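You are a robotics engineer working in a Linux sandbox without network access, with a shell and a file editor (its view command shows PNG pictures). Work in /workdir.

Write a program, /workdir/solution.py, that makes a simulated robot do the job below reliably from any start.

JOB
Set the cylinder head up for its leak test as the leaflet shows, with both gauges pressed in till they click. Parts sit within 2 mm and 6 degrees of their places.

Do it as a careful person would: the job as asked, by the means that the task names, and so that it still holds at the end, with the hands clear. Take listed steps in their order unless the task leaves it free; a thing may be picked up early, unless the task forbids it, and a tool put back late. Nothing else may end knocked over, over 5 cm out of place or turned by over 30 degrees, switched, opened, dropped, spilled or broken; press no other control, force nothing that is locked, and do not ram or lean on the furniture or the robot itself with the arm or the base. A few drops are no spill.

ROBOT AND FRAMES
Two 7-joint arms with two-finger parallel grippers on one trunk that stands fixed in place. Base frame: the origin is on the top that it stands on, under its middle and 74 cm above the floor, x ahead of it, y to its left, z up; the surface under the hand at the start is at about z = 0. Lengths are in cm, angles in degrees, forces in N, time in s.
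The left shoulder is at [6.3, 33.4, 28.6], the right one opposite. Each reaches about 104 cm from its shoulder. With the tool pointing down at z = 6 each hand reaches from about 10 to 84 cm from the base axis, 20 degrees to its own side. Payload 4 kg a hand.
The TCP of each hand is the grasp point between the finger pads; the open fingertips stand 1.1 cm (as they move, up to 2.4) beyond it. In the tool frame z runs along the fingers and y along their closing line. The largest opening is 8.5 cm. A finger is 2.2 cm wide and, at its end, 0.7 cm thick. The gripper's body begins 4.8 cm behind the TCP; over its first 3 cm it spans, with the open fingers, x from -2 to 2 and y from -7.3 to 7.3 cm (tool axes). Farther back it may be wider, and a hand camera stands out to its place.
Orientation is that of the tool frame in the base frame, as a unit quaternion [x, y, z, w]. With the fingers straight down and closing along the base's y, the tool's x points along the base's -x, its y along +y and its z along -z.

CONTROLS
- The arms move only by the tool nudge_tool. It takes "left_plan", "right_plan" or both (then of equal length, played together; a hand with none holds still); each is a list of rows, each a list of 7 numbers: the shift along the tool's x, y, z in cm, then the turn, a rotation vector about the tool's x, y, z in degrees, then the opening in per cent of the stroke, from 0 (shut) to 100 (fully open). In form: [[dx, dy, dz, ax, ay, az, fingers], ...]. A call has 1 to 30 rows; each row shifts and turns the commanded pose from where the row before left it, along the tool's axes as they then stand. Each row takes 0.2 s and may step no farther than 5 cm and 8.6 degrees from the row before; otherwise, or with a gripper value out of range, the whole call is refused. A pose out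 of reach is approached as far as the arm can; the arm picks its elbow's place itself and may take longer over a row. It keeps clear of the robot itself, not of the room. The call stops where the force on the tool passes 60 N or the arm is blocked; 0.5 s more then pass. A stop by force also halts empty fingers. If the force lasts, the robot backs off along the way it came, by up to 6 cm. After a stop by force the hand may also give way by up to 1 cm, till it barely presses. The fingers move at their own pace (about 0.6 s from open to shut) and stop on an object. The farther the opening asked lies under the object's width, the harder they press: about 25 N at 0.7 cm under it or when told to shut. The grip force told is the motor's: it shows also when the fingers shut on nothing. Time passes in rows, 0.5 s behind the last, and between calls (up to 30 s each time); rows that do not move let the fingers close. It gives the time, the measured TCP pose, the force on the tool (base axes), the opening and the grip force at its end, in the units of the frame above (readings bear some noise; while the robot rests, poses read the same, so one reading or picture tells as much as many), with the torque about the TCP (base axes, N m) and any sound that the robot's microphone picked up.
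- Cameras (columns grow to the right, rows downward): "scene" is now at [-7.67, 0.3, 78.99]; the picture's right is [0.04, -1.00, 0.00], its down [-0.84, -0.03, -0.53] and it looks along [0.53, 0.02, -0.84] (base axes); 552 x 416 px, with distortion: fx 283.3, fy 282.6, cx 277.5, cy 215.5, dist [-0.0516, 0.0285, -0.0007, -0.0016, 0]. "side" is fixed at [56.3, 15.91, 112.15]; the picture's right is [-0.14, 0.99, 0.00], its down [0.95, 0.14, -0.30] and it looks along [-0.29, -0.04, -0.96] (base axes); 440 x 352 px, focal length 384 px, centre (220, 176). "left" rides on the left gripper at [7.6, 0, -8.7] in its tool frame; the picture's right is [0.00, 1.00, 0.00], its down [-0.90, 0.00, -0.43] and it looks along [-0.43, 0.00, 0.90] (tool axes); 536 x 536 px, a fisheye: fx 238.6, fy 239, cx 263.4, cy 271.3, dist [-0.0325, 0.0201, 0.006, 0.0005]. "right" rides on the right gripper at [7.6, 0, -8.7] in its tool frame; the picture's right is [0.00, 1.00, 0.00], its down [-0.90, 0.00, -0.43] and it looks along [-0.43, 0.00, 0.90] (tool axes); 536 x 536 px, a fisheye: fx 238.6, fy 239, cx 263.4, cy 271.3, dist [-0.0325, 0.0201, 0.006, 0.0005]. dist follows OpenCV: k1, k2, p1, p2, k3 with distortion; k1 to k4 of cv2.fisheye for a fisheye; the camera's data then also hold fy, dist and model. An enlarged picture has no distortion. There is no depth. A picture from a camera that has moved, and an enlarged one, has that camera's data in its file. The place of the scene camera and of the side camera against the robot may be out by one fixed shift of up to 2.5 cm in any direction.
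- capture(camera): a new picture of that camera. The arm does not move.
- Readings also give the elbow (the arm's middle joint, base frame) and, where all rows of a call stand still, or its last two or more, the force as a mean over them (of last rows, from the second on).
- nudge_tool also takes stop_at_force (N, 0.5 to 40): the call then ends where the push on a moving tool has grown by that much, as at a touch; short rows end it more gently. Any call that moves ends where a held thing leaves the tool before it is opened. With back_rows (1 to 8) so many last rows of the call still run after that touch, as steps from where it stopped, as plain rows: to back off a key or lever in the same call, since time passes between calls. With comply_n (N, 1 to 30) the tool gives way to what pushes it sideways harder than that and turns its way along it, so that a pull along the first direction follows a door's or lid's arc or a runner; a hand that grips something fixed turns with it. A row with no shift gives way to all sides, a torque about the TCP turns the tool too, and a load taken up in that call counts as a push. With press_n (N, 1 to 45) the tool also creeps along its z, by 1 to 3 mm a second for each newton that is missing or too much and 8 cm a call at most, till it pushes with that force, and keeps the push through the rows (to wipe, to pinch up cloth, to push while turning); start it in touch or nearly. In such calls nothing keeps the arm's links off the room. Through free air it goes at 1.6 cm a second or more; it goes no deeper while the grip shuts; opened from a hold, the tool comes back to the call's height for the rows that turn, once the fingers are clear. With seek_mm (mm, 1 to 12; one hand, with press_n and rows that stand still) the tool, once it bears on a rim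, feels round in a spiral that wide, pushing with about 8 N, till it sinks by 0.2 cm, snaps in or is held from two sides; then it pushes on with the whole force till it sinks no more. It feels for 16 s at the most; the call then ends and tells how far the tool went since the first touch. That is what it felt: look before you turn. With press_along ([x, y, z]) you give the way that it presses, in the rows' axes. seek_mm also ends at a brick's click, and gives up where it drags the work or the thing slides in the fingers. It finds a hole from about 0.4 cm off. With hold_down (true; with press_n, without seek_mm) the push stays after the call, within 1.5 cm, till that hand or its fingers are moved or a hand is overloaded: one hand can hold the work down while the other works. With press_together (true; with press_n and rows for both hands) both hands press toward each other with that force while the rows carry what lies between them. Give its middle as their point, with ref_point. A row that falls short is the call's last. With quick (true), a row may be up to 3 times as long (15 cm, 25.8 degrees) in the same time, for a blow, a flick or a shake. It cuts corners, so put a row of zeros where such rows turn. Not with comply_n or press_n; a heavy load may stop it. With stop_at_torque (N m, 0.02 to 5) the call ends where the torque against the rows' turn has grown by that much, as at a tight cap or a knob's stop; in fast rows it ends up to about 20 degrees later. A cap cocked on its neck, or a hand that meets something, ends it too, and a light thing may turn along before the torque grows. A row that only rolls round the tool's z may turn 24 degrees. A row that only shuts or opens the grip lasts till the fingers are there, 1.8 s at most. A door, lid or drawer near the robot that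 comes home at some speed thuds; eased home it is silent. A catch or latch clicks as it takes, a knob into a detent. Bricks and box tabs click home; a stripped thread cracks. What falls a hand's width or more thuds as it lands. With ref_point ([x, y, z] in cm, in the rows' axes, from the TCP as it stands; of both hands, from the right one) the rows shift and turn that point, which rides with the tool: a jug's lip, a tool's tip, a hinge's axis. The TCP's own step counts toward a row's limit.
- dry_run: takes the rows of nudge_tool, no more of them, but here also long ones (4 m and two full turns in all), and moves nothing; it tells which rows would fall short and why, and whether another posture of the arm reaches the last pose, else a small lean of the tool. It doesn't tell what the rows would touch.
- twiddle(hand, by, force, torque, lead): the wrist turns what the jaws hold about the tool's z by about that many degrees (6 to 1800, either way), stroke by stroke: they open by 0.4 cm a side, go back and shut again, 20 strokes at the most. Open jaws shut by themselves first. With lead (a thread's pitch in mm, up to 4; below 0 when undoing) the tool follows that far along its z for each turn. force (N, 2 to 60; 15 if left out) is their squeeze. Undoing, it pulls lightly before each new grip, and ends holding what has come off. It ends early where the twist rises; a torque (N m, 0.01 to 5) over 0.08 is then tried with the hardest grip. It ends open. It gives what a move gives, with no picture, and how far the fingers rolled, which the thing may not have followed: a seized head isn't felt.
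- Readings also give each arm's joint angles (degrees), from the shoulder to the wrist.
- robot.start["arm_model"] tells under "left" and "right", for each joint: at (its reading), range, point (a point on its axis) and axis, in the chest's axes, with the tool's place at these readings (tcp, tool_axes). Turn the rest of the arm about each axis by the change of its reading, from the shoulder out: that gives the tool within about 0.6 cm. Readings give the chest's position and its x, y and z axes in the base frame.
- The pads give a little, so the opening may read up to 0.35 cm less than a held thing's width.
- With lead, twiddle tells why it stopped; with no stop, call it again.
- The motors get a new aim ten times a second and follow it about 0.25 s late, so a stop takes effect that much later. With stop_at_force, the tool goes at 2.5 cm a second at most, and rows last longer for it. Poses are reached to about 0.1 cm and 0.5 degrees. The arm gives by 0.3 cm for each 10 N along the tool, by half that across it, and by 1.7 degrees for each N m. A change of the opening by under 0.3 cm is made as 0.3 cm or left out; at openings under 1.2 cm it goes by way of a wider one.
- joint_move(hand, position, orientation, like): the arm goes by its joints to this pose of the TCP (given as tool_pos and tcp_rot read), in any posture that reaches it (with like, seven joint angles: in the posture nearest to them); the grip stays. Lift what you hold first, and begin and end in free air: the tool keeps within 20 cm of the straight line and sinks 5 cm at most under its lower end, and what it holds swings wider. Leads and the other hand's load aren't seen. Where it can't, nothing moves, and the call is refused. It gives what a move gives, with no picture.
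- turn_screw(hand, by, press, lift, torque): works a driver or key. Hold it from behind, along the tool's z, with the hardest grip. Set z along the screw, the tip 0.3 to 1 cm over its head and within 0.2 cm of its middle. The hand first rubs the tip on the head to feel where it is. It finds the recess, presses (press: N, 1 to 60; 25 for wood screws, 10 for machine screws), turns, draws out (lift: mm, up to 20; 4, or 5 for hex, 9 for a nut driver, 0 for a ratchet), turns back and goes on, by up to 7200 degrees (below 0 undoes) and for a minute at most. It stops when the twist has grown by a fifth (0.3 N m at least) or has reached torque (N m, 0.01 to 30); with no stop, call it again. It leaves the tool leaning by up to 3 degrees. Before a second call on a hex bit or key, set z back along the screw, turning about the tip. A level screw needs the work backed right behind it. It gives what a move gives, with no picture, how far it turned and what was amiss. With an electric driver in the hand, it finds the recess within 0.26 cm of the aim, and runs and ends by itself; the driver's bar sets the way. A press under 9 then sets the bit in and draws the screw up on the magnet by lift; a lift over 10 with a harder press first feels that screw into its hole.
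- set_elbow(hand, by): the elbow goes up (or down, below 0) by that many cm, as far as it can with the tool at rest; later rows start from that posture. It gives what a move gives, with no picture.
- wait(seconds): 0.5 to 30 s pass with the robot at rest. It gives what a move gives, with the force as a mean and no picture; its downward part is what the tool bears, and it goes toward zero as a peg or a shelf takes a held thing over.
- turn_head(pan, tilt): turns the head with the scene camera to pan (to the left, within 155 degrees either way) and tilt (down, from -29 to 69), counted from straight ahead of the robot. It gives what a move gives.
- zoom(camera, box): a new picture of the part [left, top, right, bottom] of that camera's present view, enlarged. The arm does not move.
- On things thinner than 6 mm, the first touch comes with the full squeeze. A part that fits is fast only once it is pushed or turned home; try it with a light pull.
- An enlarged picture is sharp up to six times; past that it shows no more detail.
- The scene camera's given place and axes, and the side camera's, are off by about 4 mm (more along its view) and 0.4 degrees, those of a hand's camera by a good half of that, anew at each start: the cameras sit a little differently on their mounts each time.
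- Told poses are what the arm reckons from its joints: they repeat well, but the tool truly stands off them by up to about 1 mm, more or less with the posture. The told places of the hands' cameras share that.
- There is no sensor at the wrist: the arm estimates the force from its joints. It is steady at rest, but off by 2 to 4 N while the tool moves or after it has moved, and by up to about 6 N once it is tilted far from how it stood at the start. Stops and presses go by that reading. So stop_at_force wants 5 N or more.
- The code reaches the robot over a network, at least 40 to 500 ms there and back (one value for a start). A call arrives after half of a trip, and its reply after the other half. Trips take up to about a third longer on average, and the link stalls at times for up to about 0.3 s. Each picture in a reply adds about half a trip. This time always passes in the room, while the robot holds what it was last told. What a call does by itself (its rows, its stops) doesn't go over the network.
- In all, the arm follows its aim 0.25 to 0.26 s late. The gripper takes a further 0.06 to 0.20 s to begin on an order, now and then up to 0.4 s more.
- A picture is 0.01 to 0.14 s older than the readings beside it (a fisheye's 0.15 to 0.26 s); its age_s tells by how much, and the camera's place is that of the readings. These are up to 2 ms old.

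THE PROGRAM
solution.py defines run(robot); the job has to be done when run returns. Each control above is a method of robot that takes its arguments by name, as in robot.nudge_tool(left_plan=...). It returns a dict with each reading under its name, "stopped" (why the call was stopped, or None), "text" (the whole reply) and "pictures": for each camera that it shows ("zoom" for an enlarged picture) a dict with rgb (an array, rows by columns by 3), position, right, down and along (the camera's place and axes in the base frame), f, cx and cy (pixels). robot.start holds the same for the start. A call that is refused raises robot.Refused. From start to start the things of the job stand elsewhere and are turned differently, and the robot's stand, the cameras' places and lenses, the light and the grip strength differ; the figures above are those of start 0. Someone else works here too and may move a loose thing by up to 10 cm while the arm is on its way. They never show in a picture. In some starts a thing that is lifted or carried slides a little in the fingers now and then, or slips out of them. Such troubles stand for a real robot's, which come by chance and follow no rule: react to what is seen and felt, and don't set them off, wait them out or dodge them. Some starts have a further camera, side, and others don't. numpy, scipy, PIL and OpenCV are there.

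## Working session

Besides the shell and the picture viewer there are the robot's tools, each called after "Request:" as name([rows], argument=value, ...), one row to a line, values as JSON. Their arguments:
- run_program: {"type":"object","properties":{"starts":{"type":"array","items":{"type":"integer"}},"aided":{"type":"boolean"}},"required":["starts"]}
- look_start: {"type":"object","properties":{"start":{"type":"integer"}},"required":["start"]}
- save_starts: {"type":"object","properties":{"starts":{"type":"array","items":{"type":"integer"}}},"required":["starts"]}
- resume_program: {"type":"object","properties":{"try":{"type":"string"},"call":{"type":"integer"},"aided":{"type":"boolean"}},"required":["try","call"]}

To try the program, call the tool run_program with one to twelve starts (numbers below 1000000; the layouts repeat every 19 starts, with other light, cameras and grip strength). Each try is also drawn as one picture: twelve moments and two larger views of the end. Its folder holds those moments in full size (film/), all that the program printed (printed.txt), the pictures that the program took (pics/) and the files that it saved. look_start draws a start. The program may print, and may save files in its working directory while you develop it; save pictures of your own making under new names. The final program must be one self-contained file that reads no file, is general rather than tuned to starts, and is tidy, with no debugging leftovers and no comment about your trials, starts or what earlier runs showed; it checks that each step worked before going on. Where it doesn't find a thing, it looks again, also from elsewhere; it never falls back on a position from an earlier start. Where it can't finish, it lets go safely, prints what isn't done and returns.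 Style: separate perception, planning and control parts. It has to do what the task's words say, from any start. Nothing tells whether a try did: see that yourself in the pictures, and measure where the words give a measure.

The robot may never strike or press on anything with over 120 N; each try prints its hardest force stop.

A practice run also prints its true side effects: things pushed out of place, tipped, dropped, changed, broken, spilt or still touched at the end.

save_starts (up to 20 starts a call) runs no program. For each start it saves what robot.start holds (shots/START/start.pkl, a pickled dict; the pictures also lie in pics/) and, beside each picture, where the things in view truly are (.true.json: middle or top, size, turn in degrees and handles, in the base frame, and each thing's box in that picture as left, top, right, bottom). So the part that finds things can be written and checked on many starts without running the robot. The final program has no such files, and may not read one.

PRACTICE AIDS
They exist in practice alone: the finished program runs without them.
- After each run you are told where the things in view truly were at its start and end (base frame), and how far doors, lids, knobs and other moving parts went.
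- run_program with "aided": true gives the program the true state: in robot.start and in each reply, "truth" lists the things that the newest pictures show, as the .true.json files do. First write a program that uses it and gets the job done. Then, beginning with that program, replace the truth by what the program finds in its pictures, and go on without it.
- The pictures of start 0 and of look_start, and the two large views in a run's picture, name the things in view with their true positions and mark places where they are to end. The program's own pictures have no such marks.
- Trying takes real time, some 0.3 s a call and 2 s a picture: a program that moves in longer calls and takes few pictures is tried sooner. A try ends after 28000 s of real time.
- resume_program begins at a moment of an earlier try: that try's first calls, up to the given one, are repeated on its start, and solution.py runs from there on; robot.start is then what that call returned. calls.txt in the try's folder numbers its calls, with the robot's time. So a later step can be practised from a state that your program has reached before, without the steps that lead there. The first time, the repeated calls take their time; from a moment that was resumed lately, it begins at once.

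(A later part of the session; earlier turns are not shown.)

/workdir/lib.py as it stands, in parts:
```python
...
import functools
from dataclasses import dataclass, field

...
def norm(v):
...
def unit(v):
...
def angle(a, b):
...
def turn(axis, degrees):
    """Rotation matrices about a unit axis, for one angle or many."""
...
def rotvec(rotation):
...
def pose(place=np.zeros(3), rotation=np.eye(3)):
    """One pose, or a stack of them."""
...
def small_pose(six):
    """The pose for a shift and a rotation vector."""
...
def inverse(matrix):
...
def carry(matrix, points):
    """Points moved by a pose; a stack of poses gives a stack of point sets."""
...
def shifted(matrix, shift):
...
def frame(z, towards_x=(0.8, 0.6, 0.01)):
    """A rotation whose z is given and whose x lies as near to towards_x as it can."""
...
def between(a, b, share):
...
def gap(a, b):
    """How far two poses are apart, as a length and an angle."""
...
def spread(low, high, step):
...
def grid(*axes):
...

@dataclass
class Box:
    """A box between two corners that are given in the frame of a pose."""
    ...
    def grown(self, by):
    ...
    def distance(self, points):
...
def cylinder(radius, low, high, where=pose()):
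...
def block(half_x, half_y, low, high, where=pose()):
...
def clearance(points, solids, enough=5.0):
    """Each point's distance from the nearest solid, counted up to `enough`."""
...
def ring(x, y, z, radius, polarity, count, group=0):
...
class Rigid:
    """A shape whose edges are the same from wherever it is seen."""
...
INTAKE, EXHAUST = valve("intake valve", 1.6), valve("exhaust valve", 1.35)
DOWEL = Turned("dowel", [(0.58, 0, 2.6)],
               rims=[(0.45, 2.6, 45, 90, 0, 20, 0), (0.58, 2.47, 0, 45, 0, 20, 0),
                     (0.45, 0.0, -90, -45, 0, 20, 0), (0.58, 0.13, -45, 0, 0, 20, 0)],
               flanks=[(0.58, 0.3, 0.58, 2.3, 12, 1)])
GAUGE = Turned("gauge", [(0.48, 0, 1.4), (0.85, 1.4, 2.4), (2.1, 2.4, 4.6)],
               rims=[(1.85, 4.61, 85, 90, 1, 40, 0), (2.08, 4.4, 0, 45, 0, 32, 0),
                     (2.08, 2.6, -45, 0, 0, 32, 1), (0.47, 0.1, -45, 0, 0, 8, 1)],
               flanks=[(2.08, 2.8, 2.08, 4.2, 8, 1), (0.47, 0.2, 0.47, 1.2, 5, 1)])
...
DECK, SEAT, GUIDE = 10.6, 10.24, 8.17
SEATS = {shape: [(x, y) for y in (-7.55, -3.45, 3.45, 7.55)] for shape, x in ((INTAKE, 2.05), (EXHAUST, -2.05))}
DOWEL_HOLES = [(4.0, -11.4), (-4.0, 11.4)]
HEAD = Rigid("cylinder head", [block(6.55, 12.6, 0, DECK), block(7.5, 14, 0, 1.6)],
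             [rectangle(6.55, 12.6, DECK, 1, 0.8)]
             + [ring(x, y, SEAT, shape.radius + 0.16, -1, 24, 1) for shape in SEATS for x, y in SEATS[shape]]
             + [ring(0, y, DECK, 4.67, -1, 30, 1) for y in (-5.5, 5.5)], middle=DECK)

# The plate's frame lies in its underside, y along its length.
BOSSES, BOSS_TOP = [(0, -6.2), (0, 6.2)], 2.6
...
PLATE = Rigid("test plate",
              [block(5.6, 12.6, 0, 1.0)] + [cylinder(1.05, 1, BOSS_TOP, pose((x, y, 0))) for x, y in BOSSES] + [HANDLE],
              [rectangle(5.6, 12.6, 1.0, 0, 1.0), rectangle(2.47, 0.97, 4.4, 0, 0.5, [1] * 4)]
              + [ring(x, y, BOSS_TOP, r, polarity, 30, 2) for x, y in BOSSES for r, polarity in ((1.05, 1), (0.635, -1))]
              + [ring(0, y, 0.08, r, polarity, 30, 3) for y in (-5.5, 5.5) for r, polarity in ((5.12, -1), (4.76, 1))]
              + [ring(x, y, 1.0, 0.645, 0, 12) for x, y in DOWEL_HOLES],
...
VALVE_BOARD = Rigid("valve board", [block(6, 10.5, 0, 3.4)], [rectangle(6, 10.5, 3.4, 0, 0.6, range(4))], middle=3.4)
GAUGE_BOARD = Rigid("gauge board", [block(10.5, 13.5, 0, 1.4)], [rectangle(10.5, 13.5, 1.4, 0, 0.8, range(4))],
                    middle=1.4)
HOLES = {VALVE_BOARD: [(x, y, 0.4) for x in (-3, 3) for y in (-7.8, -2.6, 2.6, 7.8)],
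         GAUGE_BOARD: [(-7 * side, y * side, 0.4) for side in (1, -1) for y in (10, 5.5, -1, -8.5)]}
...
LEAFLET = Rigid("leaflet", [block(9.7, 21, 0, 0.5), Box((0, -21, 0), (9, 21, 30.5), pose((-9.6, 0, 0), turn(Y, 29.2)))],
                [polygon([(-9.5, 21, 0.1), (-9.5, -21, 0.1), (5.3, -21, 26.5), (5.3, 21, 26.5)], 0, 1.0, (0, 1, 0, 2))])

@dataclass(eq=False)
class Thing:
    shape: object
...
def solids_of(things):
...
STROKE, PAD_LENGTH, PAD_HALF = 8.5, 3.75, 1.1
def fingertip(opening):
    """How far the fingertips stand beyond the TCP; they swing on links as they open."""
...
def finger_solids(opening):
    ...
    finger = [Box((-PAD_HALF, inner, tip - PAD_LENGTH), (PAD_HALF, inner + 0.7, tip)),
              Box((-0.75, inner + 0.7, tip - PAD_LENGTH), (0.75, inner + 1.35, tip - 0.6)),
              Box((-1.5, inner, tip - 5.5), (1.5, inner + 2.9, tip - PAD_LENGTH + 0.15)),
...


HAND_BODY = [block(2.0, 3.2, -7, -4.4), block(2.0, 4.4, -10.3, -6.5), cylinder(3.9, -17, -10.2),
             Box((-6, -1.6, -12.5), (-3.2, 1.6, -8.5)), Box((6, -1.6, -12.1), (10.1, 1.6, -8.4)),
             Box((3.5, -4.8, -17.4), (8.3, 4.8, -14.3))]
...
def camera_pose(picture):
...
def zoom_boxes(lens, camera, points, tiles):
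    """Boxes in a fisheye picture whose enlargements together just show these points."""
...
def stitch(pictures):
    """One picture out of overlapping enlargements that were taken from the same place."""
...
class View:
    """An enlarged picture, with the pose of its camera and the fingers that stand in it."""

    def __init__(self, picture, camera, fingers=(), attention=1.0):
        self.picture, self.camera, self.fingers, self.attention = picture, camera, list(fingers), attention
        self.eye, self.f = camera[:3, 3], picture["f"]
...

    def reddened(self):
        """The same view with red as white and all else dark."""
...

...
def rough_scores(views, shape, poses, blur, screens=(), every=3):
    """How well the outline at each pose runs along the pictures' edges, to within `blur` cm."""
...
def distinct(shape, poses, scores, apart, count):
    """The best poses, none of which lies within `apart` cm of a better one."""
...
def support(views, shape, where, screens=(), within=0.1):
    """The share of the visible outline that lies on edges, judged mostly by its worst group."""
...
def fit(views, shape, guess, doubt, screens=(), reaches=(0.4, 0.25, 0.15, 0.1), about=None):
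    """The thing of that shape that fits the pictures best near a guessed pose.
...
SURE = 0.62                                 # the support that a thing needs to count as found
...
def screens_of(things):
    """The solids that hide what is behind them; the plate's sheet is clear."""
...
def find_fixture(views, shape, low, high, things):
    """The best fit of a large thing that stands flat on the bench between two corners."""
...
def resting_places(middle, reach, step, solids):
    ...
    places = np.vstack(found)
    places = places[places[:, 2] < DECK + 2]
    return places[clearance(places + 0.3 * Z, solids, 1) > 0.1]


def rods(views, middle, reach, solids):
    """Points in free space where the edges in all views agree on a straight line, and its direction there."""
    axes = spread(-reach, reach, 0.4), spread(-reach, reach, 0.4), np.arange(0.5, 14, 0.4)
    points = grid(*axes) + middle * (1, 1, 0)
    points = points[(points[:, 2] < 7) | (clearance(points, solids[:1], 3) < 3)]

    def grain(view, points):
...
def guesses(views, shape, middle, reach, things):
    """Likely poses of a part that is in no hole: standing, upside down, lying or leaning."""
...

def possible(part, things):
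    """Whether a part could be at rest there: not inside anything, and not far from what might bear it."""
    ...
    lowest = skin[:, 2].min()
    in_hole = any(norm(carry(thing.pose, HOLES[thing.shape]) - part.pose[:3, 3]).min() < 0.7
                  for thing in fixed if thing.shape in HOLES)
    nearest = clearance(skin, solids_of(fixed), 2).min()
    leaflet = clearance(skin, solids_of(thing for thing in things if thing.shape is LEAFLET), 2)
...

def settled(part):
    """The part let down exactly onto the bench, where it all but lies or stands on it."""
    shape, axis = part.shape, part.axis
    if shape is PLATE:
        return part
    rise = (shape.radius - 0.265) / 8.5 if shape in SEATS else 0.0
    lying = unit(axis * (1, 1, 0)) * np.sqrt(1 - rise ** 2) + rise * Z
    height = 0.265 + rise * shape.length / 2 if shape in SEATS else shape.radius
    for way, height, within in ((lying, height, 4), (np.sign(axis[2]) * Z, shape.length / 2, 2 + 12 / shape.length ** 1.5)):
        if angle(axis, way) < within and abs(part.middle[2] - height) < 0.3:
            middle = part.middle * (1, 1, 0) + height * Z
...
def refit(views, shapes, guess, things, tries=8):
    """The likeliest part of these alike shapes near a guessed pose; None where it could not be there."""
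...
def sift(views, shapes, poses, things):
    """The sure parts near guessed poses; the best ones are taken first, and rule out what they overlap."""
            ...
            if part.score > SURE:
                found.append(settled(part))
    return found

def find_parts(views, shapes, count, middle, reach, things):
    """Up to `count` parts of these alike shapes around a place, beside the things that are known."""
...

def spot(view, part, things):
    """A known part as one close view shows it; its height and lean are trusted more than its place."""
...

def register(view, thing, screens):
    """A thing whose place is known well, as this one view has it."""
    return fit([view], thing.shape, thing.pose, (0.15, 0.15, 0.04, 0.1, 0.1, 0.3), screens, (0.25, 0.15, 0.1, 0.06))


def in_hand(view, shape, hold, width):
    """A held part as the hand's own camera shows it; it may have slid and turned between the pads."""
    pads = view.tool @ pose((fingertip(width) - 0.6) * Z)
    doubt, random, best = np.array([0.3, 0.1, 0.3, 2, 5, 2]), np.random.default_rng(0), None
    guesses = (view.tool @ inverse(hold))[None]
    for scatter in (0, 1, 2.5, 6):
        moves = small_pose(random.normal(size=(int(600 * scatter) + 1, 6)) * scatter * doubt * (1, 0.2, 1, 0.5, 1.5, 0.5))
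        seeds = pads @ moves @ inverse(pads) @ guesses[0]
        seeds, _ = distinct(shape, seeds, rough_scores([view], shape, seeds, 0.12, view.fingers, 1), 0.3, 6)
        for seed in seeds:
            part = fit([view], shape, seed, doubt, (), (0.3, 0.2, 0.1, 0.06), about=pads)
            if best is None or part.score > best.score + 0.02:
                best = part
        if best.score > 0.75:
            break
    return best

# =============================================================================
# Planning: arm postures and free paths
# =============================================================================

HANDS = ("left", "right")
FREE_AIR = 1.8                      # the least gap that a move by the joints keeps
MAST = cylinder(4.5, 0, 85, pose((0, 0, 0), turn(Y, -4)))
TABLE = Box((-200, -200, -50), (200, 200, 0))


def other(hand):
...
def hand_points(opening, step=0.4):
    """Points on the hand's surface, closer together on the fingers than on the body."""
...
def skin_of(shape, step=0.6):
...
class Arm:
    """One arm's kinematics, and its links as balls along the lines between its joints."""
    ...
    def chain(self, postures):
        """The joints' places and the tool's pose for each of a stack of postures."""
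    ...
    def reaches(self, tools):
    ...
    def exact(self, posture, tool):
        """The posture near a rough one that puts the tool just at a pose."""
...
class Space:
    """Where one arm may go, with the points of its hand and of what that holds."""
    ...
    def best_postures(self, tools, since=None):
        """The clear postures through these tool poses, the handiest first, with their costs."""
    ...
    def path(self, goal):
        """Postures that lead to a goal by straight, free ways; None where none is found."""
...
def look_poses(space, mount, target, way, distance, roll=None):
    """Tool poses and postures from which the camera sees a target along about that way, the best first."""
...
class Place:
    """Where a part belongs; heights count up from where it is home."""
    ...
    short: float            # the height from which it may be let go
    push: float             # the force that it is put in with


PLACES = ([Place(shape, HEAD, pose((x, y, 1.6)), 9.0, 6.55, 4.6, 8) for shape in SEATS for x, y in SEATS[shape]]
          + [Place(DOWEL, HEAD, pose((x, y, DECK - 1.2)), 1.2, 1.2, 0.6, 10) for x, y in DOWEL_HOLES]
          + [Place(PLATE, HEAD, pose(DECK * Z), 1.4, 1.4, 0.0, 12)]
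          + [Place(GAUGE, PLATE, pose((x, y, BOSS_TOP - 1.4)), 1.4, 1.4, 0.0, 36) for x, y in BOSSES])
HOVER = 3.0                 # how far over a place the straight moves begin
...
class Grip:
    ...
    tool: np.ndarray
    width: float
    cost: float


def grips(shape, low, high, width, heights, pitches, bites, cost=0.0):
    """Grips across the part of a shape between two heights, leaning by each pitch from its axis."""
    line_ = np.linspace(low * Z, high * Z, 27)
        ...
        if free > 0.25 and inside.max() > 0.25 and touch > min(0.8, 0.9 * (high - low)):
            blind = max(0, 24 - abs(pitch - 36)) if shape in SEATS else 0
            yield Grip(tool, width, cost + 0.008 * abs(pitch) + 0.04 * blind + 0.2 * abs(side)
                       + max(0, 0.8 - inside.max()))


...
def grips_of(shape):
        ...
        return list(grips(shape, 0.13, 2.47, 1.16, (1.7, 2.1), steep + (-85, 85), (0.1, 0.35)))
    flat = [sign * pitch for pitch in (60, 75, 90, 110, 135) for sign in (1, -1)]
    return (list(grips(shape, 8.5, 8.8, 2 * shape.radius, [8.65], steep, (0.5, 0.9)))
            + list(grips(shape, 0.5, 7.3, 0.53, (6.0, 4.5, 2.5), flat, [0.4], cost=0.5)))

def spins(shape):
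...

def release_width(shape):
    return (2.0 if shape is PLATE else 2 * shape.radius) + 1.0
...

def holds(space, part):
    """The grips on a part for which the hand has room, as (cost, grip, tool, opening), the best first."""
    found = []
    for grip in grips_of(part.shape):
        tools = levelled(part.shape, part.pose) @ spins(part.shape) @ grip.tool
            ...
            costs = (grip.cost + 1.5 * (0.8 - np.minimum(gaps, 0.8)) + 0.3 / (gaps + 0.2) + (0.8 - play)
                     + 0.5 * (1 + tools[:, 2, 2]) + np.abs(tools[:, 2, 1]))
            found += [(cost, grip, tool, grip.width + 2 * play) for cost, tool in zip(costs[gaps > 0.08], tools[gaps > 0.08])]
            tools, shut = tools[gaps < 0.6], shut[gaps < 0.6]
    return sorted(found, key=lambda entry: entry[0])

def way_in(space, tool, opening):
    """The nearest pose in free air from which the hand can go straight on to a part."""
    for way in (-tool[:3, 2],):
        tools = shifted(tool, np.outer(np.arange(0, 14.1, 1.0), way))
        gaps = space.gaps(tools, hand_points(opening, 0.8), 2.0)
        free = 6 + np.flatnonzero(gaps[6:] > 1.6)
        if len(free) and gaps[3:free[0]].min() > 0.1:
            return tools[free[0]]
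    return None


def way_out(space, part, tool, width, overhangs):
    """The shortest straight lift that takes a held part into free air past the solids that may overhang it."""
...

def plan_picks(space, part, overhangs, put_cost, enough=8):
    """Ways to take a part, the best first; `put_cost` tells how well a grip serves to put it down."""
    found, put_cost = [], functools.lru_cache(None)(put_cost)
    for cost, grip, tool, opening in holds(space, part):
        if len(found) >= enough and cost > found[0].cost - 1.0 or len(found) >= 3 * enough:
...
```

View /workdir/tmp/a.png

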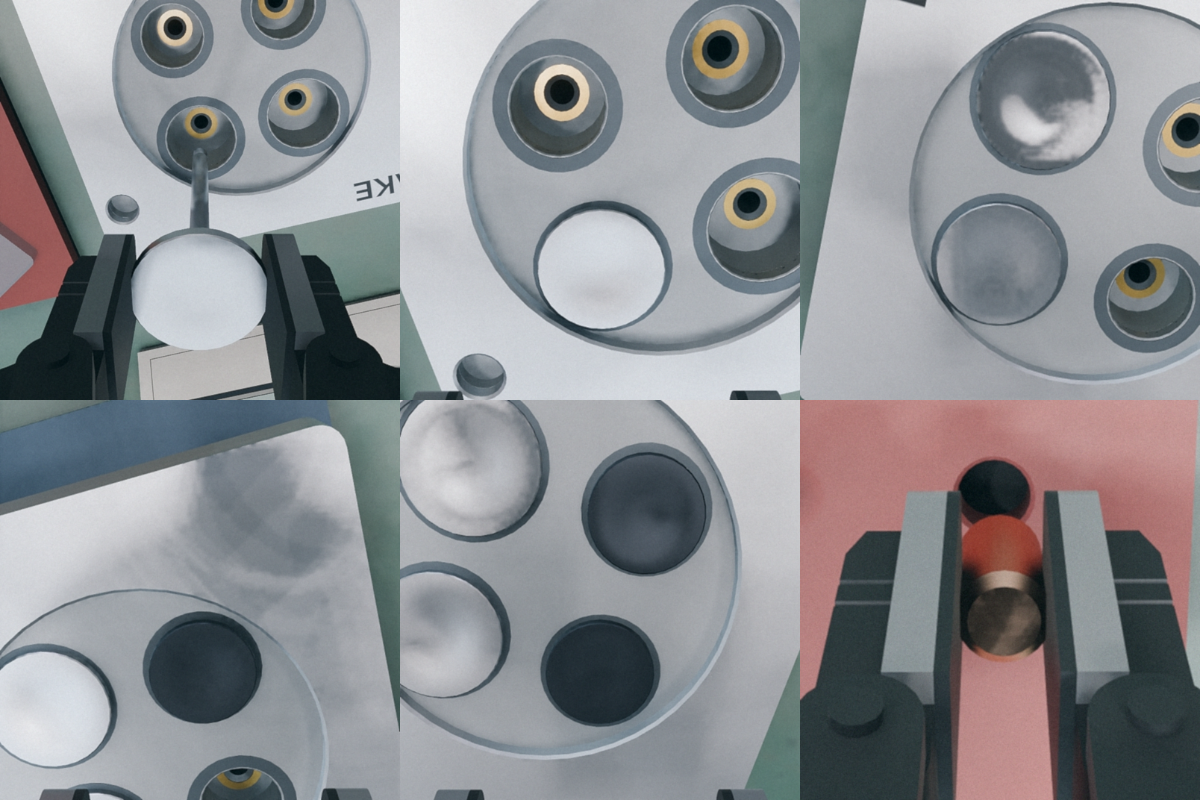

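```bash
cd /workdir && cp -r src tmp/src_ctx3 && grep -h heard runs/01[2-4]*/trace.txt | cut -c1-260 | head -5; python3 - <<'E'
import re
def sub(f,a,b,n=1):
    s=open(f).read(); assert s.count(a)>=1,(f,a); open(f,'w').write(s.replace(a,b) if n==0 else s.replace(a,b,n))
sub('src/20_models.py','(0.75, inner + 1.35, tip - 0.6)','(0.75, inner + 1.25, tip - 0.6)')
sub('src/20_models.py','''# The plate's frame lies''','''# What shows of a valve guide in an empty seat, in the frame of the valve that belongs there.
EMPTY_SEAT = Rigid("empty seat", [], [ring(0, 0, GUIDE - 1.6, radius, 0, 24) for radius in (0.7, 0.45)], middle=GUIDE - 1.6)

# The plate's frame lies''')
for f in('src/30_vision.py','src/40_finding.py','devhook.py'):
    s=open(f).read(); s=s.replace('.fingers','.robot').replace('fingers=()','robot=()').replace('list(fingers)','list(robot)').replace('and the fingers that stand in it','and the solids of the robot that stand in it'); open(f,'w').write(s)

# finding
s=open('src/40_finding.py').read()
s=s[:s.index('def register(')]+'''def register(view, thing, screens):
    """The view with its camera set right by a thing whose place is known, and how well that shows in it."""
    seen = fit([view], thing.shape, thing.pose, (0.15, 0.15, 0.06, 0.1, 0.1, 0.3), screens, (0.3, 0.2, 0.1, 0.06))
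    return view.moved(thing.pose @ inverse(seen.pose)), seen.score


def in_hand(views, shape, guess, pads):
    """A held part near where it was last seen; failing that, after it has slid and turned between the pads."""
    doubt, random = np.array([0.3, 0.1, 0.3, 2, 5, 2]), np.random.default_rng(0)
    best = fit(views, shape, guess, doubt * (0.3 if len(views) == 1 else 0.7), (), (0.3, 0.2, 0.1, 0.06), about=pads)
    for scatter in (1, 2.5, 6):
        if best.score > 0.75:
            break
        moves = small_pose(random.normal(size=(int(600 * scatter), 6)) * scatter * doubt * (1, 0.2, 1, 0.5, 1.5, 0.5))
        seeds = pads @ moves @ inverse(pads) @ guess
        scores = sum(rough_scores([view], shape, seeds, 0.12, view.robot, 1) for view in views)
        slid = max((fit(views, shape, seed, doubt, (), (0.3, 0.2, 0.1, 0.06), about=pads)
                    for seed in distinct(shape, seeds, scores, 0.3, 8)[0]), key=lambda part: part.score)
        if slid.score > best.score + 0.08:
            best = slid
    return best


def in_place(views, shape, home, highest, screens):
    """The part that stands at its home or straight over it; the first view looks down on it."""
    found = [fit(views, shape, shifted(home, height * Z), (0.08, 0.08, 0.3, 1, 1, 0.5), screens, (0.25, 0.15, 0.1, 0.06))
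             for height in spread(0, highest, 0.4)]
    best = max(found, key=lambda part: part.score - 0.15 * (part.pose[2, 3] > home[2, 3] + 0.2))
    if shape in SEATS and fit(views[:1], EMPTY_SEAT, home, (0.1, 0.1, 0.02, 0.1, 0.1, 0.1), (), (0.15, 0.08)).score > 0.55:
        best.score = 0.0
    return best
'''
s=s.replace('''    in_hole = any(norm(carry(thing.pose, HOLES[thing.shape]) - part.pose[:3, 3]).min() < 0.7
                  for thing in fixed if thing.shape in HOLES)
''','''    ports = [cylinder(1.5, 5, DECK, thing.pose @ pose((x, y, 0)))
             for thing in fixed if thing.shape is HEAD for seats in SEATS.values() for x, y in seats]
    in_hole = hole_of(part, things) is not None or clearance(part.pose[:3, 3], ports) < 0
''')
s=s.replace('''def possible(part, things):''','''def holes_of(things):
    return [hole for thing in things if thing.shape in HOLES for hole in carry(thing.pose, HOLES[thing.shape])]


def hole_of(part, things):
    """The bottom of the hole in a board that a part stands in, if it does."""
    foot = part.middle - part.shape.middle[2] * part.axis * (np.sign(part.axis[2]) if part.shape is DOWEL else 1)
    return next((hole for hole in holes_of(things) if norm(hole - foot) < 0.8), None)


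def possible(part, things):''')
s=s.replace('''def settled(part):
    """The part let down exactly onto the bench, where it all but lies or stands on it."""
    shape, axis = part.shape, part.axis
    if shape is PLATE:
        return part
''','''def settled(part, things):
    """The part let down exactly into its hole or onto the bench, where it all but lies or stands there."""
    shape, axis, hole = part.shape, part.axis, hole_of(part, things)
    if shape is PLATE:
        return part
    if hole is not None:
        axis = Z if shape is DOWEL else axis
        middle = part.middle * (1, 1, 0) + hole[2] * Z + shape.middle
        return Thing(shape, pose(middle, frame(axis)) @ pose(-shape.middle), part.score)
''')
s=s.replace('found.append(settled(part))','found.append(settled(part, things))')
s=s[:s.index('def find_parts(')]+'''def find_parts(views, wanted, middle, reach, things):
    """Parts of alike shapes around a place, beside the things that are known; `wanted` tells how many of each.

    Parts on top of the head are looked for only around a place that is up there.
    """
    shapes = list(wanted)
    holes = [pose(hole) for hole in holes_of(things) if shapes[0] is not PLATE and norm((hole - middle)[:2]) < reach]
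    found = sift(views, shapes, holes, things)
    for shape in shapes + shapes[:1]:
        if any(sum(part.shape is each for part in found) < wanted[each] for each in shapes):
            parts = sift(views, shapes, guesses(views, shape, middle, reach, things + found), things + found)
            found += [part for part in parts if part.middle[2] < middle[2] + 9.5]
    return found


'''+s[s.index('def spot('):]
s=s.replace("    places = places[places[:, 2] < DECK + 2]\n","    places = places[places[:, 2] < middle[2] + 4]\n")
s=s.replace('''    axes = spread(-reach, reach, 0.4), spread(-reach, reach, 0.4), np.arange(0.5, 14, 0.4)
    points = grid(*axes) + middle * (1, 1, 0)
    points = points[(points[:, 2] < 7) | (clearance(points, solids[:1], 3) < 3)]
''','''    points = grid(spread(-reach, reach, 0.4), spread(-reach, reach, 0.4), np.arange(0.5, 7, 0.4)) + middle
''')
open('src/40_finding.py','w').write(s)

sub('src/30_vision.py','''    def reddened(self):''','''    def moved(self, move):
        """The same picture as taken from a slightly different pose of the hand."""
        return View(self.picture, move @ self.camera, [solid.at(move) for solid in self.robot])

    def reddened(self):''')

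# planning
s=open('src/60_grips.py').read()
a=s.index('PLACES = '); b=s.index('HOVER = ')
s=s[:a]+'''PLACES = ([Place(shape, HEAD, pose((x, y, 1.6)), 9.0, GUIDE - 1.6, 4.2, 0) for shape in SEATS for x, y in SEATS[shape]]
          + [Place(DOWEL, HEAD, pose((x, y, DECK - 1.0)), 1.0, 1.0, 0.3, 16) for x, y in DOWEL_HOLES]
          + [Place(PLATE, HEAD, pose(DECK * Z), 1.6, 1.6, 0.0, 16)]
          + [Place(GAUGE, PLATE, pose((x, y, BOSS_TOP - 1.4)), 1.4, 1.4, 0.0, 30) for x, y in BOSSES])

'''+s[b:]
s=s.replace("# the force that it is put in with","# the force that it is pushed home with")
s=s.replace('''    width: float
    cost: float


def grips(shape, low, high, width, heights, pitches, bites, cost=0.0):''','''    width: float
    cost: float = 0.0
    firm: bool = True       # fit to put the part in its place; the others only serve to set it aside


def grips(shape, low, high, width, heights, pitches, bites, cost=0.0, firm=True):''')
s=s.replace('''            blind = max(0, 24 - abs(pitch - 36)) if shape in SEATS else 0
            yield Grip(tool, width, cost + 0.008 * abs(pitch) + 0.04 * blind + 0.2 * abs(side)
                       + max(0, 0.8 - inside.max()))
''','''            blind = max(0, 35 - abs(pitch - 45)) if shape in SEATS and firm else 0
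            yield Grip(tool, width, cost + 0.008 * abs(pitch) + 0.04 * blind + 0.2 * abs(side)
                       + max(0, 0.8 - inside.max()), firm)


def pinches(shape):
    """Grips on the edge of a valve's head, across its thickness."""
    for side, bite in grid((1, -1), (0.35, 0.5)):
        place = (shape.radius - bite + fingertip(0.4), 0, 8.6)
        yield Grip(pose(place, frame(-X, side * Y)), 0.4, 2.2 - bite, False)
''')
s=s.replace('''    flat = [sign * pitch for pitch in (60, 75, 90, 110, 135) for sign in (1, -1)]
    return (list(grips(shape, 8.5, 8.8, 2 * shape.radius, [8.65], steep, (0.5, 0.9)))
            + list(grips(shape, 0.5, 7.3, 0.53, (6.0, 4.5, 2.5), flat, [0.4], cost=0.5)))''','''    flat = [sign * pitch for pitch in (60, 75, 90, 110, 135) for sign in (1, -1)]
    return [*grips(shape, 8.5, 8.8, 2 * shape.radius, [8.65], steep, (0.5, 0.9)),
            *grips(shape, 0.5, 7.3, 0.53, (6.0, 4.5, 2.5), flat, [0.4], firm=False), *pinches(shape)]''')
a=s.index('def release_width'); b=s.index('@dataclass\nclass Pick')
s=s[:a]+'''def release_width(grip):
    return grip.width + (1.0 if grip.firm else 1.6)


@dataclass
class Put:
    """The part's pose when home, the height over that at which it is let go, and where the way in begins."""
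    home: np.ndarray
    short: float
    hover: np.ndarray
    posture: np.ndarray
    cost: float


def plan_puts(space, shape, grip, homes, clear, most_short, lean=93):
    """Ways to put a held part down at one of some poses with the tool leaning by no more than that, the best first."""
    homes = (homes[:, None] @ spins(shape)).reshape(-1, 4, 4)
    tools = homes @ grip.tool
    keep = (angle(tools[:, :3, 2], -Z) < lean) & (np.abs(tools[:, 2, 1]) < 0.4) & space.arm.reaches(tools)
    homes, tools, points = homes[keep], tools[keep], hand_points(release_width(grip), 0.8)
    shorts = np.full(len(tools), np.inf)
    for short in spread(0, most_short, 0.3):
        unsolved = np.flatnonzero(np.isinf(shorts))
        if len(unsolved):
            shorts[unsolved[space.gaps(shifted(tools[unsolved], short * Z), points, 1.0) > 0.25]] = short
    found = []
    for home, tool, short in zip(homes, tools, shorts):
        way = [shifted(tool, (clear + HOVER) * Z), shifted(tool, min(short, most_short) * Z)]
        postures, costs = space.best_postures(way) if np.isfinite(short) else ([], [])
        if len(costs) and space.gaps(way[0], points) > 1.5:
            room = space.gaps(way[1], hand_points(0, 0.8)[-200:], 3.0)
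            found.append(Put(home, short, way[0], postures[0, 0],
                             costs[0] + 0.5 * short / (most_short + 0.1) + 0.2 * (3 - room)))
    return sorted(found, key=lambda put: put.cost)[:5]


def plan_insertions(space, place, home, grip):
    return plan_puts(space, place.shape, grip, home[None], place.clear, place.short) if grip.firm else []


def plan_set_downs(space, part, grip, around):
    """Ways to lay a part on a free spot of the bench near a place; the plate goes back to where it was."""
    shape = part.shape
    if shape is PLATE:
        return plan_puts(space, shape, grip, part.pose[None], 1.0, 0.6)
    spots = grid(spread(-21, 21, 3), spread(-21, 21, 3), [0]) + around * (1, 1, 0)
    spots = spots[(norm(spots - around) < 21) & (spots[:, 0] > 20)]
    room = clearance(spots + Z, [solid for solid in space.solids if solid is not TABLE] + [space.arm.column], 11)
    order = np.argsort(0.1 * norm(spots - part.middle) - room)
    lying = pose(rotation=turn(Z, np.arange(0, 360, 45))) @ lying_pose(shape)
    for spot_ in spots[order[room[order] > shape.length / 2 + 2]][:12:3]:
        homes = pose(spot_) @ (lying if shape in SEATS else np.vstack([lying, pose()[None] * (shape is DOWEL) + lying[:1] * (shape is not DOWEL)]))
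        puts = plan_puts(space, shape, grip, homes, 1.5, 0.9, 62)
        if puts:
            return puts
    return []


'''+s[b:]
s=s.replace('''        homes = pose(spot_) @ (lying if shape in SEATS else np.vstack([lying, pose()[None] * (shape is DOWEL) + lying[:1] * (shape is not DOWEL)]))
        puts = plan_puts(space, shape, grip, homes, 1.5, 0.9, 62)
''','''        puts = plan_puts(space, shape, grip, pose(spot_) @ resting, 1.5, 0.9, 62 if shape in SEATS else 93)
''').replace('''    lying = pose(rotation=turn(Z, np.arange(0, 360, 45))) @ lying_pose(shape)
''','''    resting = pose(rotation=turn(Z, np.arange(0, 360, 45))) @ lying_pose(shape) if shape in SEATS else pose()[None]
''')
a=s.index('def way_in'); b=s.index('def way_out')
s=s[:a]+'''def way_in(space, tool, opening):
    """The nearest pose in free air from which the hand can go straight on to a part."""
    tools = tool @ pose(np.outer(np.arange(0, 14.1, 1.0), -Z))
    gaps = space.gaps(tools, hand_points(opening, 0.8), 2.0)
    free = 6 + np.flatnonzero(gaps[6:] > 1.6)
    return tools[free[0]] if len(free) and gaps[3:free[0]].min() > 0.1 else None


'''+s[b:]
s=s.replace('''def holds(space, part):
    """The grips on a part for which the hand has room, as (cost, grip, tool, opening), the best first."""
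    found = []
    for grip in grips_of(part.shape):''','''def holds(space, part, grips_, failed):
    """The grips on a part for which the hand has room, as (cost, grip, tool, opening), the best first."""
    found = []
    for grip in grips_:''')
s=s.replace('''                     + 0.5 * (1 + tools[:, 2, 2]) + np.abs(tools[:, 2, 1]))
''','''                     + 0.5 * (1 + tools[:, 2, 2]) + np.abs(tools[:, 2, 1])
                     + sum(2 * np.exp(-norm((tools - tool)[:, :3].reshape(-1, 12)) ** 2) for tool in failed))
''')
s=s.replace('def plan_picks(space, part, overhangs, put_cost, enough=8):','def plan_picks(space, part, grips_, overhangs, puts, failed, enough=6):')
s=s.replace('''`put_cost` tells how well a grip serves to put it down."""
    found, put_cost = [], functools.lru_cache(None)(put_cost)
    for cost, grip, tool, opening in holds(space, part):''','''`puts` gives the ways to put it down from a grip."""
    found, put_cost = [], functools.lru_cache(None)(lambda grip: min([put.cost for put in puts(grip)] + [np.inf]))
    for cost, grip, tool, opening in holds(space, part, grips_, failed):''')
open('src/60_grips.py','w').write(s)

s=open('src/40_finding.py').read()
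s=s.replace('''    rise = (shape.radius - 0.265) / 8.5 if shape in SEATS else 0.0
    lying = unit(axis * (1, 1, 0)) * np.sqrt(1 - rise ** 2) + rise * Z
    height = 0.265 + rise * shape.length / 2 if shape in SEATS else shape.radius
    for way, height, within in ((lying, height, 4), (np.sign(axis[2]) * Z, shape.length / 2, 2 + 12 / shape.length ** 1.5)):
''','''    lying = Thing(shape, pose(rotation=frame(Z, axis + 1e-6 * X)) @ lying_pose(shape))
    for way, height, within in ((lying.axis, lying.middle[2], 4),
                                (np.sign(axis[2]) * Z, shape.length / 2, 2 + 12 / shape.length ** 1.5)):
''')
open('src/40_finding.py','w').write(s)
sub('src/20_models.py','''@dataclass(eq=False)
class Thing:''','''def lying_pose(shape):
    """The pose of a turned shape that lies along x, with its middle over the origin."""
    rise = (shape.radius - 0.265) / 8.5 if shape in SEATS else 0.0
    height = 0.265 + rise * shape.length / 2 if shape in SEATS else shape.radius
    return pose(height * Z, frame((np.sqrt(1 - rise ** 2), 0, rise), Z)) @ pose(-shape.middle)


@dataclass(eq=False)
class Thing:''')
E
cat > src/70_robot.py <<'E'

# =============================================================================
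# Control: the robot's hands and cameras
# =============================================================================

class Trouble(Exception):
    """A step did not work; the job looks again, first around the place given, and goes on from what it finds."""

    def __init__(self, what, where=None):
        super().__init__(what)
        self.where = where


class Body:
    """The robot's controls in terms of poses, with its newest readings."""

    def __init__(self, robot):
        self.robot, self.readings, self.clicks = robot, dict(robot.start), 0
        self.arms = {hand: Arm(robot.start, hand) for hand in HANDS}
        pictures = robot.start["pictures"]
        self.lenses = {hand: pictures.get(hand) or robot.capture(camera=hand)["pictures"][hand] for hand in HANDS}
        self.told_mount = {hand: inverse(self.tool(hand)) @ camera_pose(self.lenses[hand]) for hand in HANDS}
        self.mount = dict(self.told_mount)
        self.asked = {hand: min(self.opening(hand), STROKE) for hand in HANDS}

    def call(self, control, **arguments):
        try:
            reply = getattr(self.robot, control)(**arguments)
        except self.robot.Refused as refusal:
            raise Trouble(f"{control} was refused: {refusal}") from refusal
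        self.readings.update(reply)
        self.clicks += any(sound in str(reply.get("heard")) for sound in ("snap", "click"))
        return reply

    def tool(self, hand):
        return pose(self.readings[hand + "_tool_pos"], Rotation.from_quat(self.readings[hand + "_tcp_rot"]).as_matrix())

    def posture(self, hand):
        return np.array(self.readings[hand + "_joint angles"])

    def opening(self, hand):
        return self.readings[hand + "_opening"]

    def force(self, hand):
        return np.array(self.readings[hand + "_ft_force"])

    def solids(self, hand):
        return [solid.at(self.tool(hand)) for solid in finger_solids(self.opening(hand)) + HAND_BODY]

    def rows(self, hand, legs):
        """The rows that take the tool in straight lines through poses, each with its own step."""
        rows, last = [], self.tool(hand)
        for end, step in legs:
            start, (length, turned) = last, gap(last, end)
            count = int(max(length / step, turned / min(8.0, 4 * step))) + 1
            for i in range(count):
                now = between(start, end, (i + 1) / count)
                move, last = inverse(last) @ now, now
                rows.append([*move[:3, 3].tolist(), *rotvec(move[:3, :3]).tolist(), 100 * self.asked[hand] / STROKE])
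        return rows

    def slide(self, hand, *legs, force):
        """Goes through (pose, step) in straight lines, till the push has grown by a force; tells whether it came to the end."""
        rows = self.rows(hand, legs)
        for first in range(0, len(rows), 30):
            if self.call("nudge_tool", **{hand + "_plan": rows[first:first + 30]}, stop_at_force=force)["stopped"]:
                break
        length, turned = gap(self.tool(hand), legs[-1][0])
        return length < 0.3 and turned < 2.5

    def set_opening(self, hand, width):
        self.asked[hand] = float(np.clip(width, 0, STROKE))
        self.call("nudge_tool", **{hand + "_plan": [[0, 0, 0, 0, 0, 0, 100 * self.asked[hand] / STROKE]]})

    def swing(self, hand, space, tool, posture):
        """Goes to a pose by the joints along a free path; tells whether it got there."""
        arm = self.arms[hand]
        way = space.path(arm.exact(posture, tool))
        for posture in way or ():
            goal = tool if posture is way[-1] else arm.chain(posture)[1][0]
            try:
                reply = self.call("joint_move", hand=hand, position=goal[:3, 3].tolist(), like=posture.tolist(),
                                  orientation=Rotation.from_matrix(goal[:3, :3]).as_quat().tolist())
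            except Trouble:
                return False
            if reply["stopped"]:
                raise Trouble(f"the {hand} arm was stopped: {reply['stopped']}", self.tool(hand)[:3, 3])
        return way is not None

    def rest(self, hand):
        """Waits till the arm has stopped swaying."""
        for _ in range(5):
            before = self.tool(hand)
            self.call("wait", seconds=0.5)
            length, turned = gap(before, self.tool(hand))
            if length < 0.025 and turned < 0.08:
                break

    def view(self, hand, points, tiles=1, margin=0.0):
        """An enlarged picture of some points from that hand's camera, with the arm at rest."""
        points = (points[:, None] + margin * np.vstack([np.eye(3), -np.eye(3)])).reshape(-1, 3)
        boxes = zoom_boxes(self.lenses[hand], self.tool(hand) @ self.mount[hand], points, tiles)
        picture = stitch([self.call("zoom", camera=hand, box=box)["pictures"]["zoom"] for box in boxes])
        own = [solid.grown(0.06) for solid in self.solids(hand)[:9] + self.solids(other(hand))]
        return View(picture, camera_pose(picture) @ inverse(self.told_mount[hand]) @ self.mount[hand],
                    own + [arm.column for arm in self.arms.values()])

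E
cat > src/80_scout.py <<'E'

# =============================================================================
# Control: looking over the bench
# =============================================================================

KINDS = [{INTAKE: 4, EXHAUST: 4}, {PLATE: 1}, {GAUGE: 2}, {DOWEL: 2}]       # shapes that look alike, and how many
BOARDS = {"left": VALVE_BOARD, "right": GAUGE_BOARD}
OUTWARD = {"left": np.array([1, 1, 1]), "right": np.array([1, -1, 1])}     # mirrors what is given for the left
SURVEY_WAYS = [(0, 0, -1), (0.4, 0.1, -1), (0, 0.45, -1), (-0.4, 0, -1), (0, -0.45, -1)]
TOUCH = 8                       # the force at which a move stops that should touch nothing


def circle(middle, radius):
    return middle + radius * turn(Z, np.arange(0, 360, 30)) @ X


def hand_for(shape):
    return "left" if shape in SEATS else "right"


class Scout:
    """Looks at the bench with the hands' cameras and keeps what is known of it."""

    def __init__(self, body):
        self.body, self.things, self.placed = body, [], {}
        self.wall = Box((60, -200, -50), (150, 200, 200))
        self.unseen = {"all": Box((20, -60, 0), (75, 70, 28))}       # kept clear till it has been looked at
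        self.calibrated, self.parked = set(), {}

    def one(self, shape):
        return next(thing for thing in [*self.placed.values(), *self.things] if thing.shape is shape)

    def others(self, part):
        return [thing for thing in self.things if thing is not part]

    def loose(self, *shapes):
        shapes = shapes or [shape for kind in KINDS for shape in kind]
        return [thing for thing in self.things if thing.shape in shapes and thing not in self.placed.values()]

    def missing(self, kind):
        return {shape: count - sum(thing.shape is shape for thing in self.things) for shape, count in kind.items()}

    def home(self, place):
        return self.one(place.base).pose @ place.home

    def space(self, hand, without=None, load=np.zeros((0, 3))):
        body, far = self.body, other(hand)
        solids = ([TABLE, MAST, self.wall, *self.unseen.values()] + solids_of(self.others(without))
                  + body.arms[far].solids(body.posture(far), STROKE))
        points = np.vstack([hand_points(round(body.opening(hand), 1), 0.8), load])
        return Space(body.arms[hand], body.posture(hand), solids, points)

    def aim(self, hand, target, way, distance, roll=None):
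        """Points a hand's camera at a target; tells whether it could."""
        self.parked.pop(hand, None)
        poses = look_poses(self.space(hand), self.body.mount[hand], np.asarray(target, float), unit(way), distance, roll)
        arrived = any(self.body.swing(hand, self.space(hand), tool, posture) for tool, posture in poses[:4])
        if arrived:
            self.body.rest(hand)
        return arrived

    def park(self, hand, watching=False):
        """Takes an idle hand out of the way: high over its side, or to where it sees the head from the side."""
        if self.parked.get(hand) is watching:
            return
        if watching and self.body.opening(hand) < 8:
            self.body.set_opening(hand, STROKE)
        if watching and self.aim(hand, self.one(HEAD).middle + 3 * Z, OUTWARD[hand] * (-0.3, -0.8, -0.5), 36):
            self.parked[hand] = True
        elif self.aim(hand, OUTWARD[hand] * (35, 52, 0), -Z, 52, 0):
            self.parked[hand] = False

    def look(self, hand, target, ways, distance, radius, tiles=1, rolls=None):
        """Views of a place along each of these ways that the hand can manage."""
        return [self.body.view(hand, circle(np.asarray(target, float), radius), tiles)
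                for way, roll in zip(ways, rolls or [None] * len(ways)) if self.aim(hand, target, way, distance, roll)]

    def find_fixtures(self):
        """Finds the head, the boards and the leaflet from high above."""
        body, views = self.body, []
        for hand in HANDS:
            body.slide(hand, (shifted(body.tool(hand), max(0.1, 38 - body.tool(hand)[2, 3]) * Z), 2), force=15)
        regions = {HEAD: ((12, -20), (50, 30)), VALVE_BOARD: ((10, 10), (50, 60)), GAUGE_BOARD: ((10, -55), (50, 0)),
                   LEAFLET: ((40, -20), (78, 40))}
        rounds = ([("right", (33, -28, 0)), ("left", (33, 30, 0)), ("left", (35, 5, 0))],
                  [("right", (28, -15, 0)), ("left", (28, 42, 0)), ("left", (42, 15, 0))])
        for targets in rounds:
            for hand, target in targets:
                if abs(target[1]) < 20:
                    self.park(other(hand))
                views += self.look(hand, target, [-Z], 48, 36, 2, [0])
            found = []
            for shape, (low, high) in regions.items():
                found.append(find_fixture(views, shape, low, high, found[:1]))
            if min(thing.score for thing in found) > 0.5:
                break
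        if found[0].score < 0.4:
            raise Trouble("the cylinder head was not found")
        self.things = found
        x, y, _ = found[0].middle
        self.wall = Box((x + 39, -200, -50), (150, 200, 200))
        self.unseen = {"left": Box((8, y + 14, 0), (60, y + 55, 9.5)), "right": Box((8, y - 55, 0), (60, y - 14, 7))}

    def calibrate(self, hand):
        """Finds how a hand's camera sits on its mount, and with it the head's exact pose."""
        self.park(other(hand))
        head = self.one(HEAD)
        views = self.look(hand, head.middle, [-Z, (0.35, 0, -1), -Z, (-0.2, 0, -1)], 23, 14, 1, [-60, 0, 60, 0])
        if len(views) < 3:
            raise Trouble(f"the {hand} camera cannot get a look at the head")
        fix, seen = calibrate(views, head)
        if seen.score < 0.4:
            raise Trouble("the head does not show clearly", head.middle)
        self.body.mount[hand] = self.body.mount[hand] @ fix
        head.pose = seen.pose
        self.calibrated.add(hand)

    def follow(self, views, fixture):
        """Finds a large thing anew, in case it has been moved; what has been put on the head goes with it."""
        rest = [thing for thing in self.others(fixture) if thing.shape in (HEAD, *HOLES)]
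        if fixture.shape is HEAD and support(views, HEAD, fixture.pose, within=0.2) > 0.4:
            return
        seen = find_fixture(views, fixture.shape, fixture.middle - 11, fixture.middle + 11, rest)
        if seen.score > 0.5:
            found = min(seen.pose @ pose(rotation=turn(Z, [0, 180])), key=lambda where: gap(where, fixture.pose)[1])
            move = found @ inverse(fixture.pose)
            for thing in [fixture, *(self.placed.values() if fixture.shape is HEAD else ())]:
                thing.pose = move @ thing.pose

    def survey(self, hand, middle, reach):
        """Looks at a place from five sides, and finds anew what stands there."""
        self.make_room(hand, middle)
        views = self.look(hand, middle, SURVEY_WAYS, 14 + 0.9 * reach, reach, 2 if reach > 14 else 1)
        if len(views) < 3:
            return False
        for fixture in map(self.one, (HEAD, *HOLES)):
            if norm((fixture.middle - middle)[:2]) < max(reach - 12, 4):
                self.follow(views, fixture)
        for part in self.loose():
            if norm((part.middle - middle)[:2]) < reach - 2:
                seen = refit(views, (part.shape,), part.pose, self.others(part))
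                part.pose = settled(seen, self.things).pose
                if seen.score < SURE - 0.1:
                    self.things.remove(part)
        for kind in KINDS:
            due = hand_for(list(kind)[0]) == hand or hand_for(list(kind)[0]) not in self.unseen
            if due and max(self.missing(kind).values()) > 0:
                self.things += find_parts(views, self.missing(kind), middle, reach, self.things)
        return True

    def make_room(self, hand, target):
        """Parks the other hand as near to the head as the work at a target allows."""
        own_side = ((target - self.one(HEAD).middle) * OUTWARD[hand])[1] > -13
        self.park(other(hand), bool(own_side))

    def survey_side(self, hand):
        if self.survey(hand, self.one(BOARDS[hand]).middle * (1, 1, 0), 24):
            self.unseen.pop(hand, None)

    def hiding_places(self, side):
        """The places around a side's board that its survey shows least well."""
        middle = self.one(BOARDS[side]).middle * (1, 1, 0)
        return [middle + OUTWARD[side] * offset for offset in ((-12, -8, 0), (-12, 10, 0), (11, 12, 0), (11, -10, 0))]

    def first_look(self, side):
        """Finds the parts that stand on one side of the head."""
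        self.survey_side(side)
        for middle in self.hiding_places(side):
            if any(count > 0 for kind in KINDS for shape, count in self.missing(kind).items() if hand_for(shape) == side):
                self.survey(side, middle, 15)

    def look_around(self, hand, where):
        """Looks again where something went wrong."""
        head, board = self.one(HEAD), self.one(BOARDS[hand])
        if where[2] > DECK - 2 and head.solids()[0].distance(where * (1, 1, 0) + Z) < 4:
            self.survey(hand, head.middle, 16)
        elif norm((where - board.middle)[:2]) < 16:
            self.survey_side(hand)
        else:
            self.survey(hand, where * (1, 1, 0), 16)

    def search(self, shape):
        """Looks all over the bench, with each hand in turn, till a loose part of that shape is found."""
        side, head = hand_for(shape), self.one(HEAD).middle
        places = ([(self.one(BOARDS[side]).middle * (1, 1, 0), 24), (head, 16)]
                  + [(middle, 15) for middle in self.hiding_places(side)]
                  + [(head * (1, 1, 0) + OUTWARD[side] * offset, 16) for offset in
                     ((-14, 0, 0), (14, 0, 0), (0, 15, 0), (0, -15, 0), (0, 50, 0), (26, 32, 0))]
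                  + [(self.one(BOARDS[other(side)]).middle * (1, 1, 0), 24)])
        for hand in (side, other(side)):
            for middle, reach in places:
                if not self.loose(shape):
                    self.survey(hand, middle, reach)
        return self.loose(shape)

    def both_views(self, hand, base, points, screens):
        """Views of a place from the working hand and from the watching one, both set right by the base under it."""
        self.body.rest(hand)
        cameras = [hand] + [other(hand)] * bool(self.parked.get(other(hand)))
        screens = screens + screens_of(part for part in self.placed.values() if part is not base)
        found = [register(self.body.view(camera, points, margin=1.0 + 2 * (camera != hand)), base, screens)
                 for camera in cameras]
        if max(score for _, score in found) < 0.4:
            raise Trouble(f"the {base.shape.name} is not where it was", self.one(HEAD).middle)
        return [view for view, score in found if score > 0.4 or view is found[0][0]]

    def inspect(self, hand, place, way):
        """The part at a place as a look from above shows it; None where there is none."""
        home, head = self.home(place), self.one(HEAD)
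        top = carry(home, place.shape.middle) * (1, 1, 0) + (DECK + 2 * (place.base is PLATE)) * Z
        radius = 14 if place.shape is PLATE else 5
        self.make_room(hand, head.middle)
        if not self.aim(hand, top, way, 15 + radius):
            raise Trouble(f"the {hand} camera cannot get a look at the head")
        views = self.both_views(hand, self.one(place.base), circle(top, radius), [])
        below = [block(6.5, 12.5, 0, SEAT - 0.05, head.pose) if place.shape in SEATS else head.solids()[0].grown(-0.05)]
        below += screens_of([self.one(PLATE)]) * (place.base is PLATE) if PLACES[-3] in self.placed else []
        seen = in_place(views, place.shape, home, place.entry + 0.2, below)
        return seen if seen.score > 0.5 and norm((seen.pose - home)[:2, 3]) < 0.4 else None

E
cat > src/85_job.py <<'E'

# =============================================================================
# Control: handling the parts
# =============================================================================

POKES = np.vstack([np.zeros((2, 3)), 0.3 * turn(Z, [0, 180, 60, 240, 120, 300]) @ X])      # where a hole is felt for


class Worker:
    """Takes parts and puts them down, with one hand at a time."""

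    def __init__(self, body, scout):
        self.body, self.scout = body, scout
        self.hand, self.part, self.grip = HANDS[0], None, None       # the hand at work, what it holds and how
        self.failed = []                                              # tool poses at which a grip went wrong

    @property
    def tool(self):
        return self.body.tool(self.hand)

    def load(self):
        """Points on the held part, in the tool's frame."""
        return carry(inverse(self.grip.tool), skin_of(self.part.shape)) if self.part else np.zeros((0, 3))

    def space(self, without=None):
        return self.scout.space(self.hand, without, self.load())

    def check_grip(self):
        if self.part and self.body.opening(self.hand) < 0.1:
            part, self.part = self.part, None
            raise Trouble(f"the {part.shape.name} slipped out", self.tool[:3, 3])

    def slide(self, *legs, force=TOUCH):
        arrived = self.body.slide(self.hand, *legs, force=force)
        self.check_grip()
        return arrived

    def lift(self, way):
        """Moves away by a shift, also against some drag."""
        goal = shifted(self.tool, way)
        return self.slide((goal, 1.0), force=12) or self.slide((goal, 0.5), force=15)

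    def swing(self, options):
        """Goes to the first of these (pose, posture) to which there is a free path; gives its number."""
        self.scout.parked.pop(self.hand, None)
        for number, (tool, posture) in enumerate(options):
            if self.body.swing(self.hand, self.space(), tool, posture):
                self.check_grip()
                return number
        raise Trouble(f"the {self.hand} arm finds no free way")

    def come_clear(self):
        """Brings the hand out into free air."""
        self.check_grip()
        for _ in range(4):
            if self.space().gaps(self.tool) < 1.2:
                self.lift(3 * (Z if self.part else unit(Z - 2 * self.tool[:3, 2])))

    def release(self):
        """Lets go, and draws the fingers away; gives the part."""
        part, self.part = self.part, None
        self.body.set_opening(self.hand, release_width(self.grip))
        self.lift(5 * Z if self.grip.firm and part.shape is not GAUGE else -5 * self.tool[:3, 2])
        return part

    def take(self, hand, picks):
        """Takes a part by the first of these picks that the arm can get to."""
        body, scout, self.hand = self.body, self.scout, hand
        body.set_opening(hand, max(pick.opening for pick in picks[:4]))
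        pick = picks[self.swing([(pick.standoff, pick.posture) for pick in picks[:4]])]
        part, name = pick.part, pick.part.shape.name
        doubted = self.failures(part)
        self.failed.append(pick.tool)
        body.set_opening(hand, pick.opening)
        body.rest(hand)
        seen = spot(body.view(hand, carry(part.pose, skin_of(part.shape)), margin=1.5), part, scout.others(part))
        if seen.score < 0.5 and not doubted:
            raise Trouble(f"the {name} is not where it was", part.middle)
        move = seen.pose @ inverse(part.pose) if seen.score >= 0.5 else pose()
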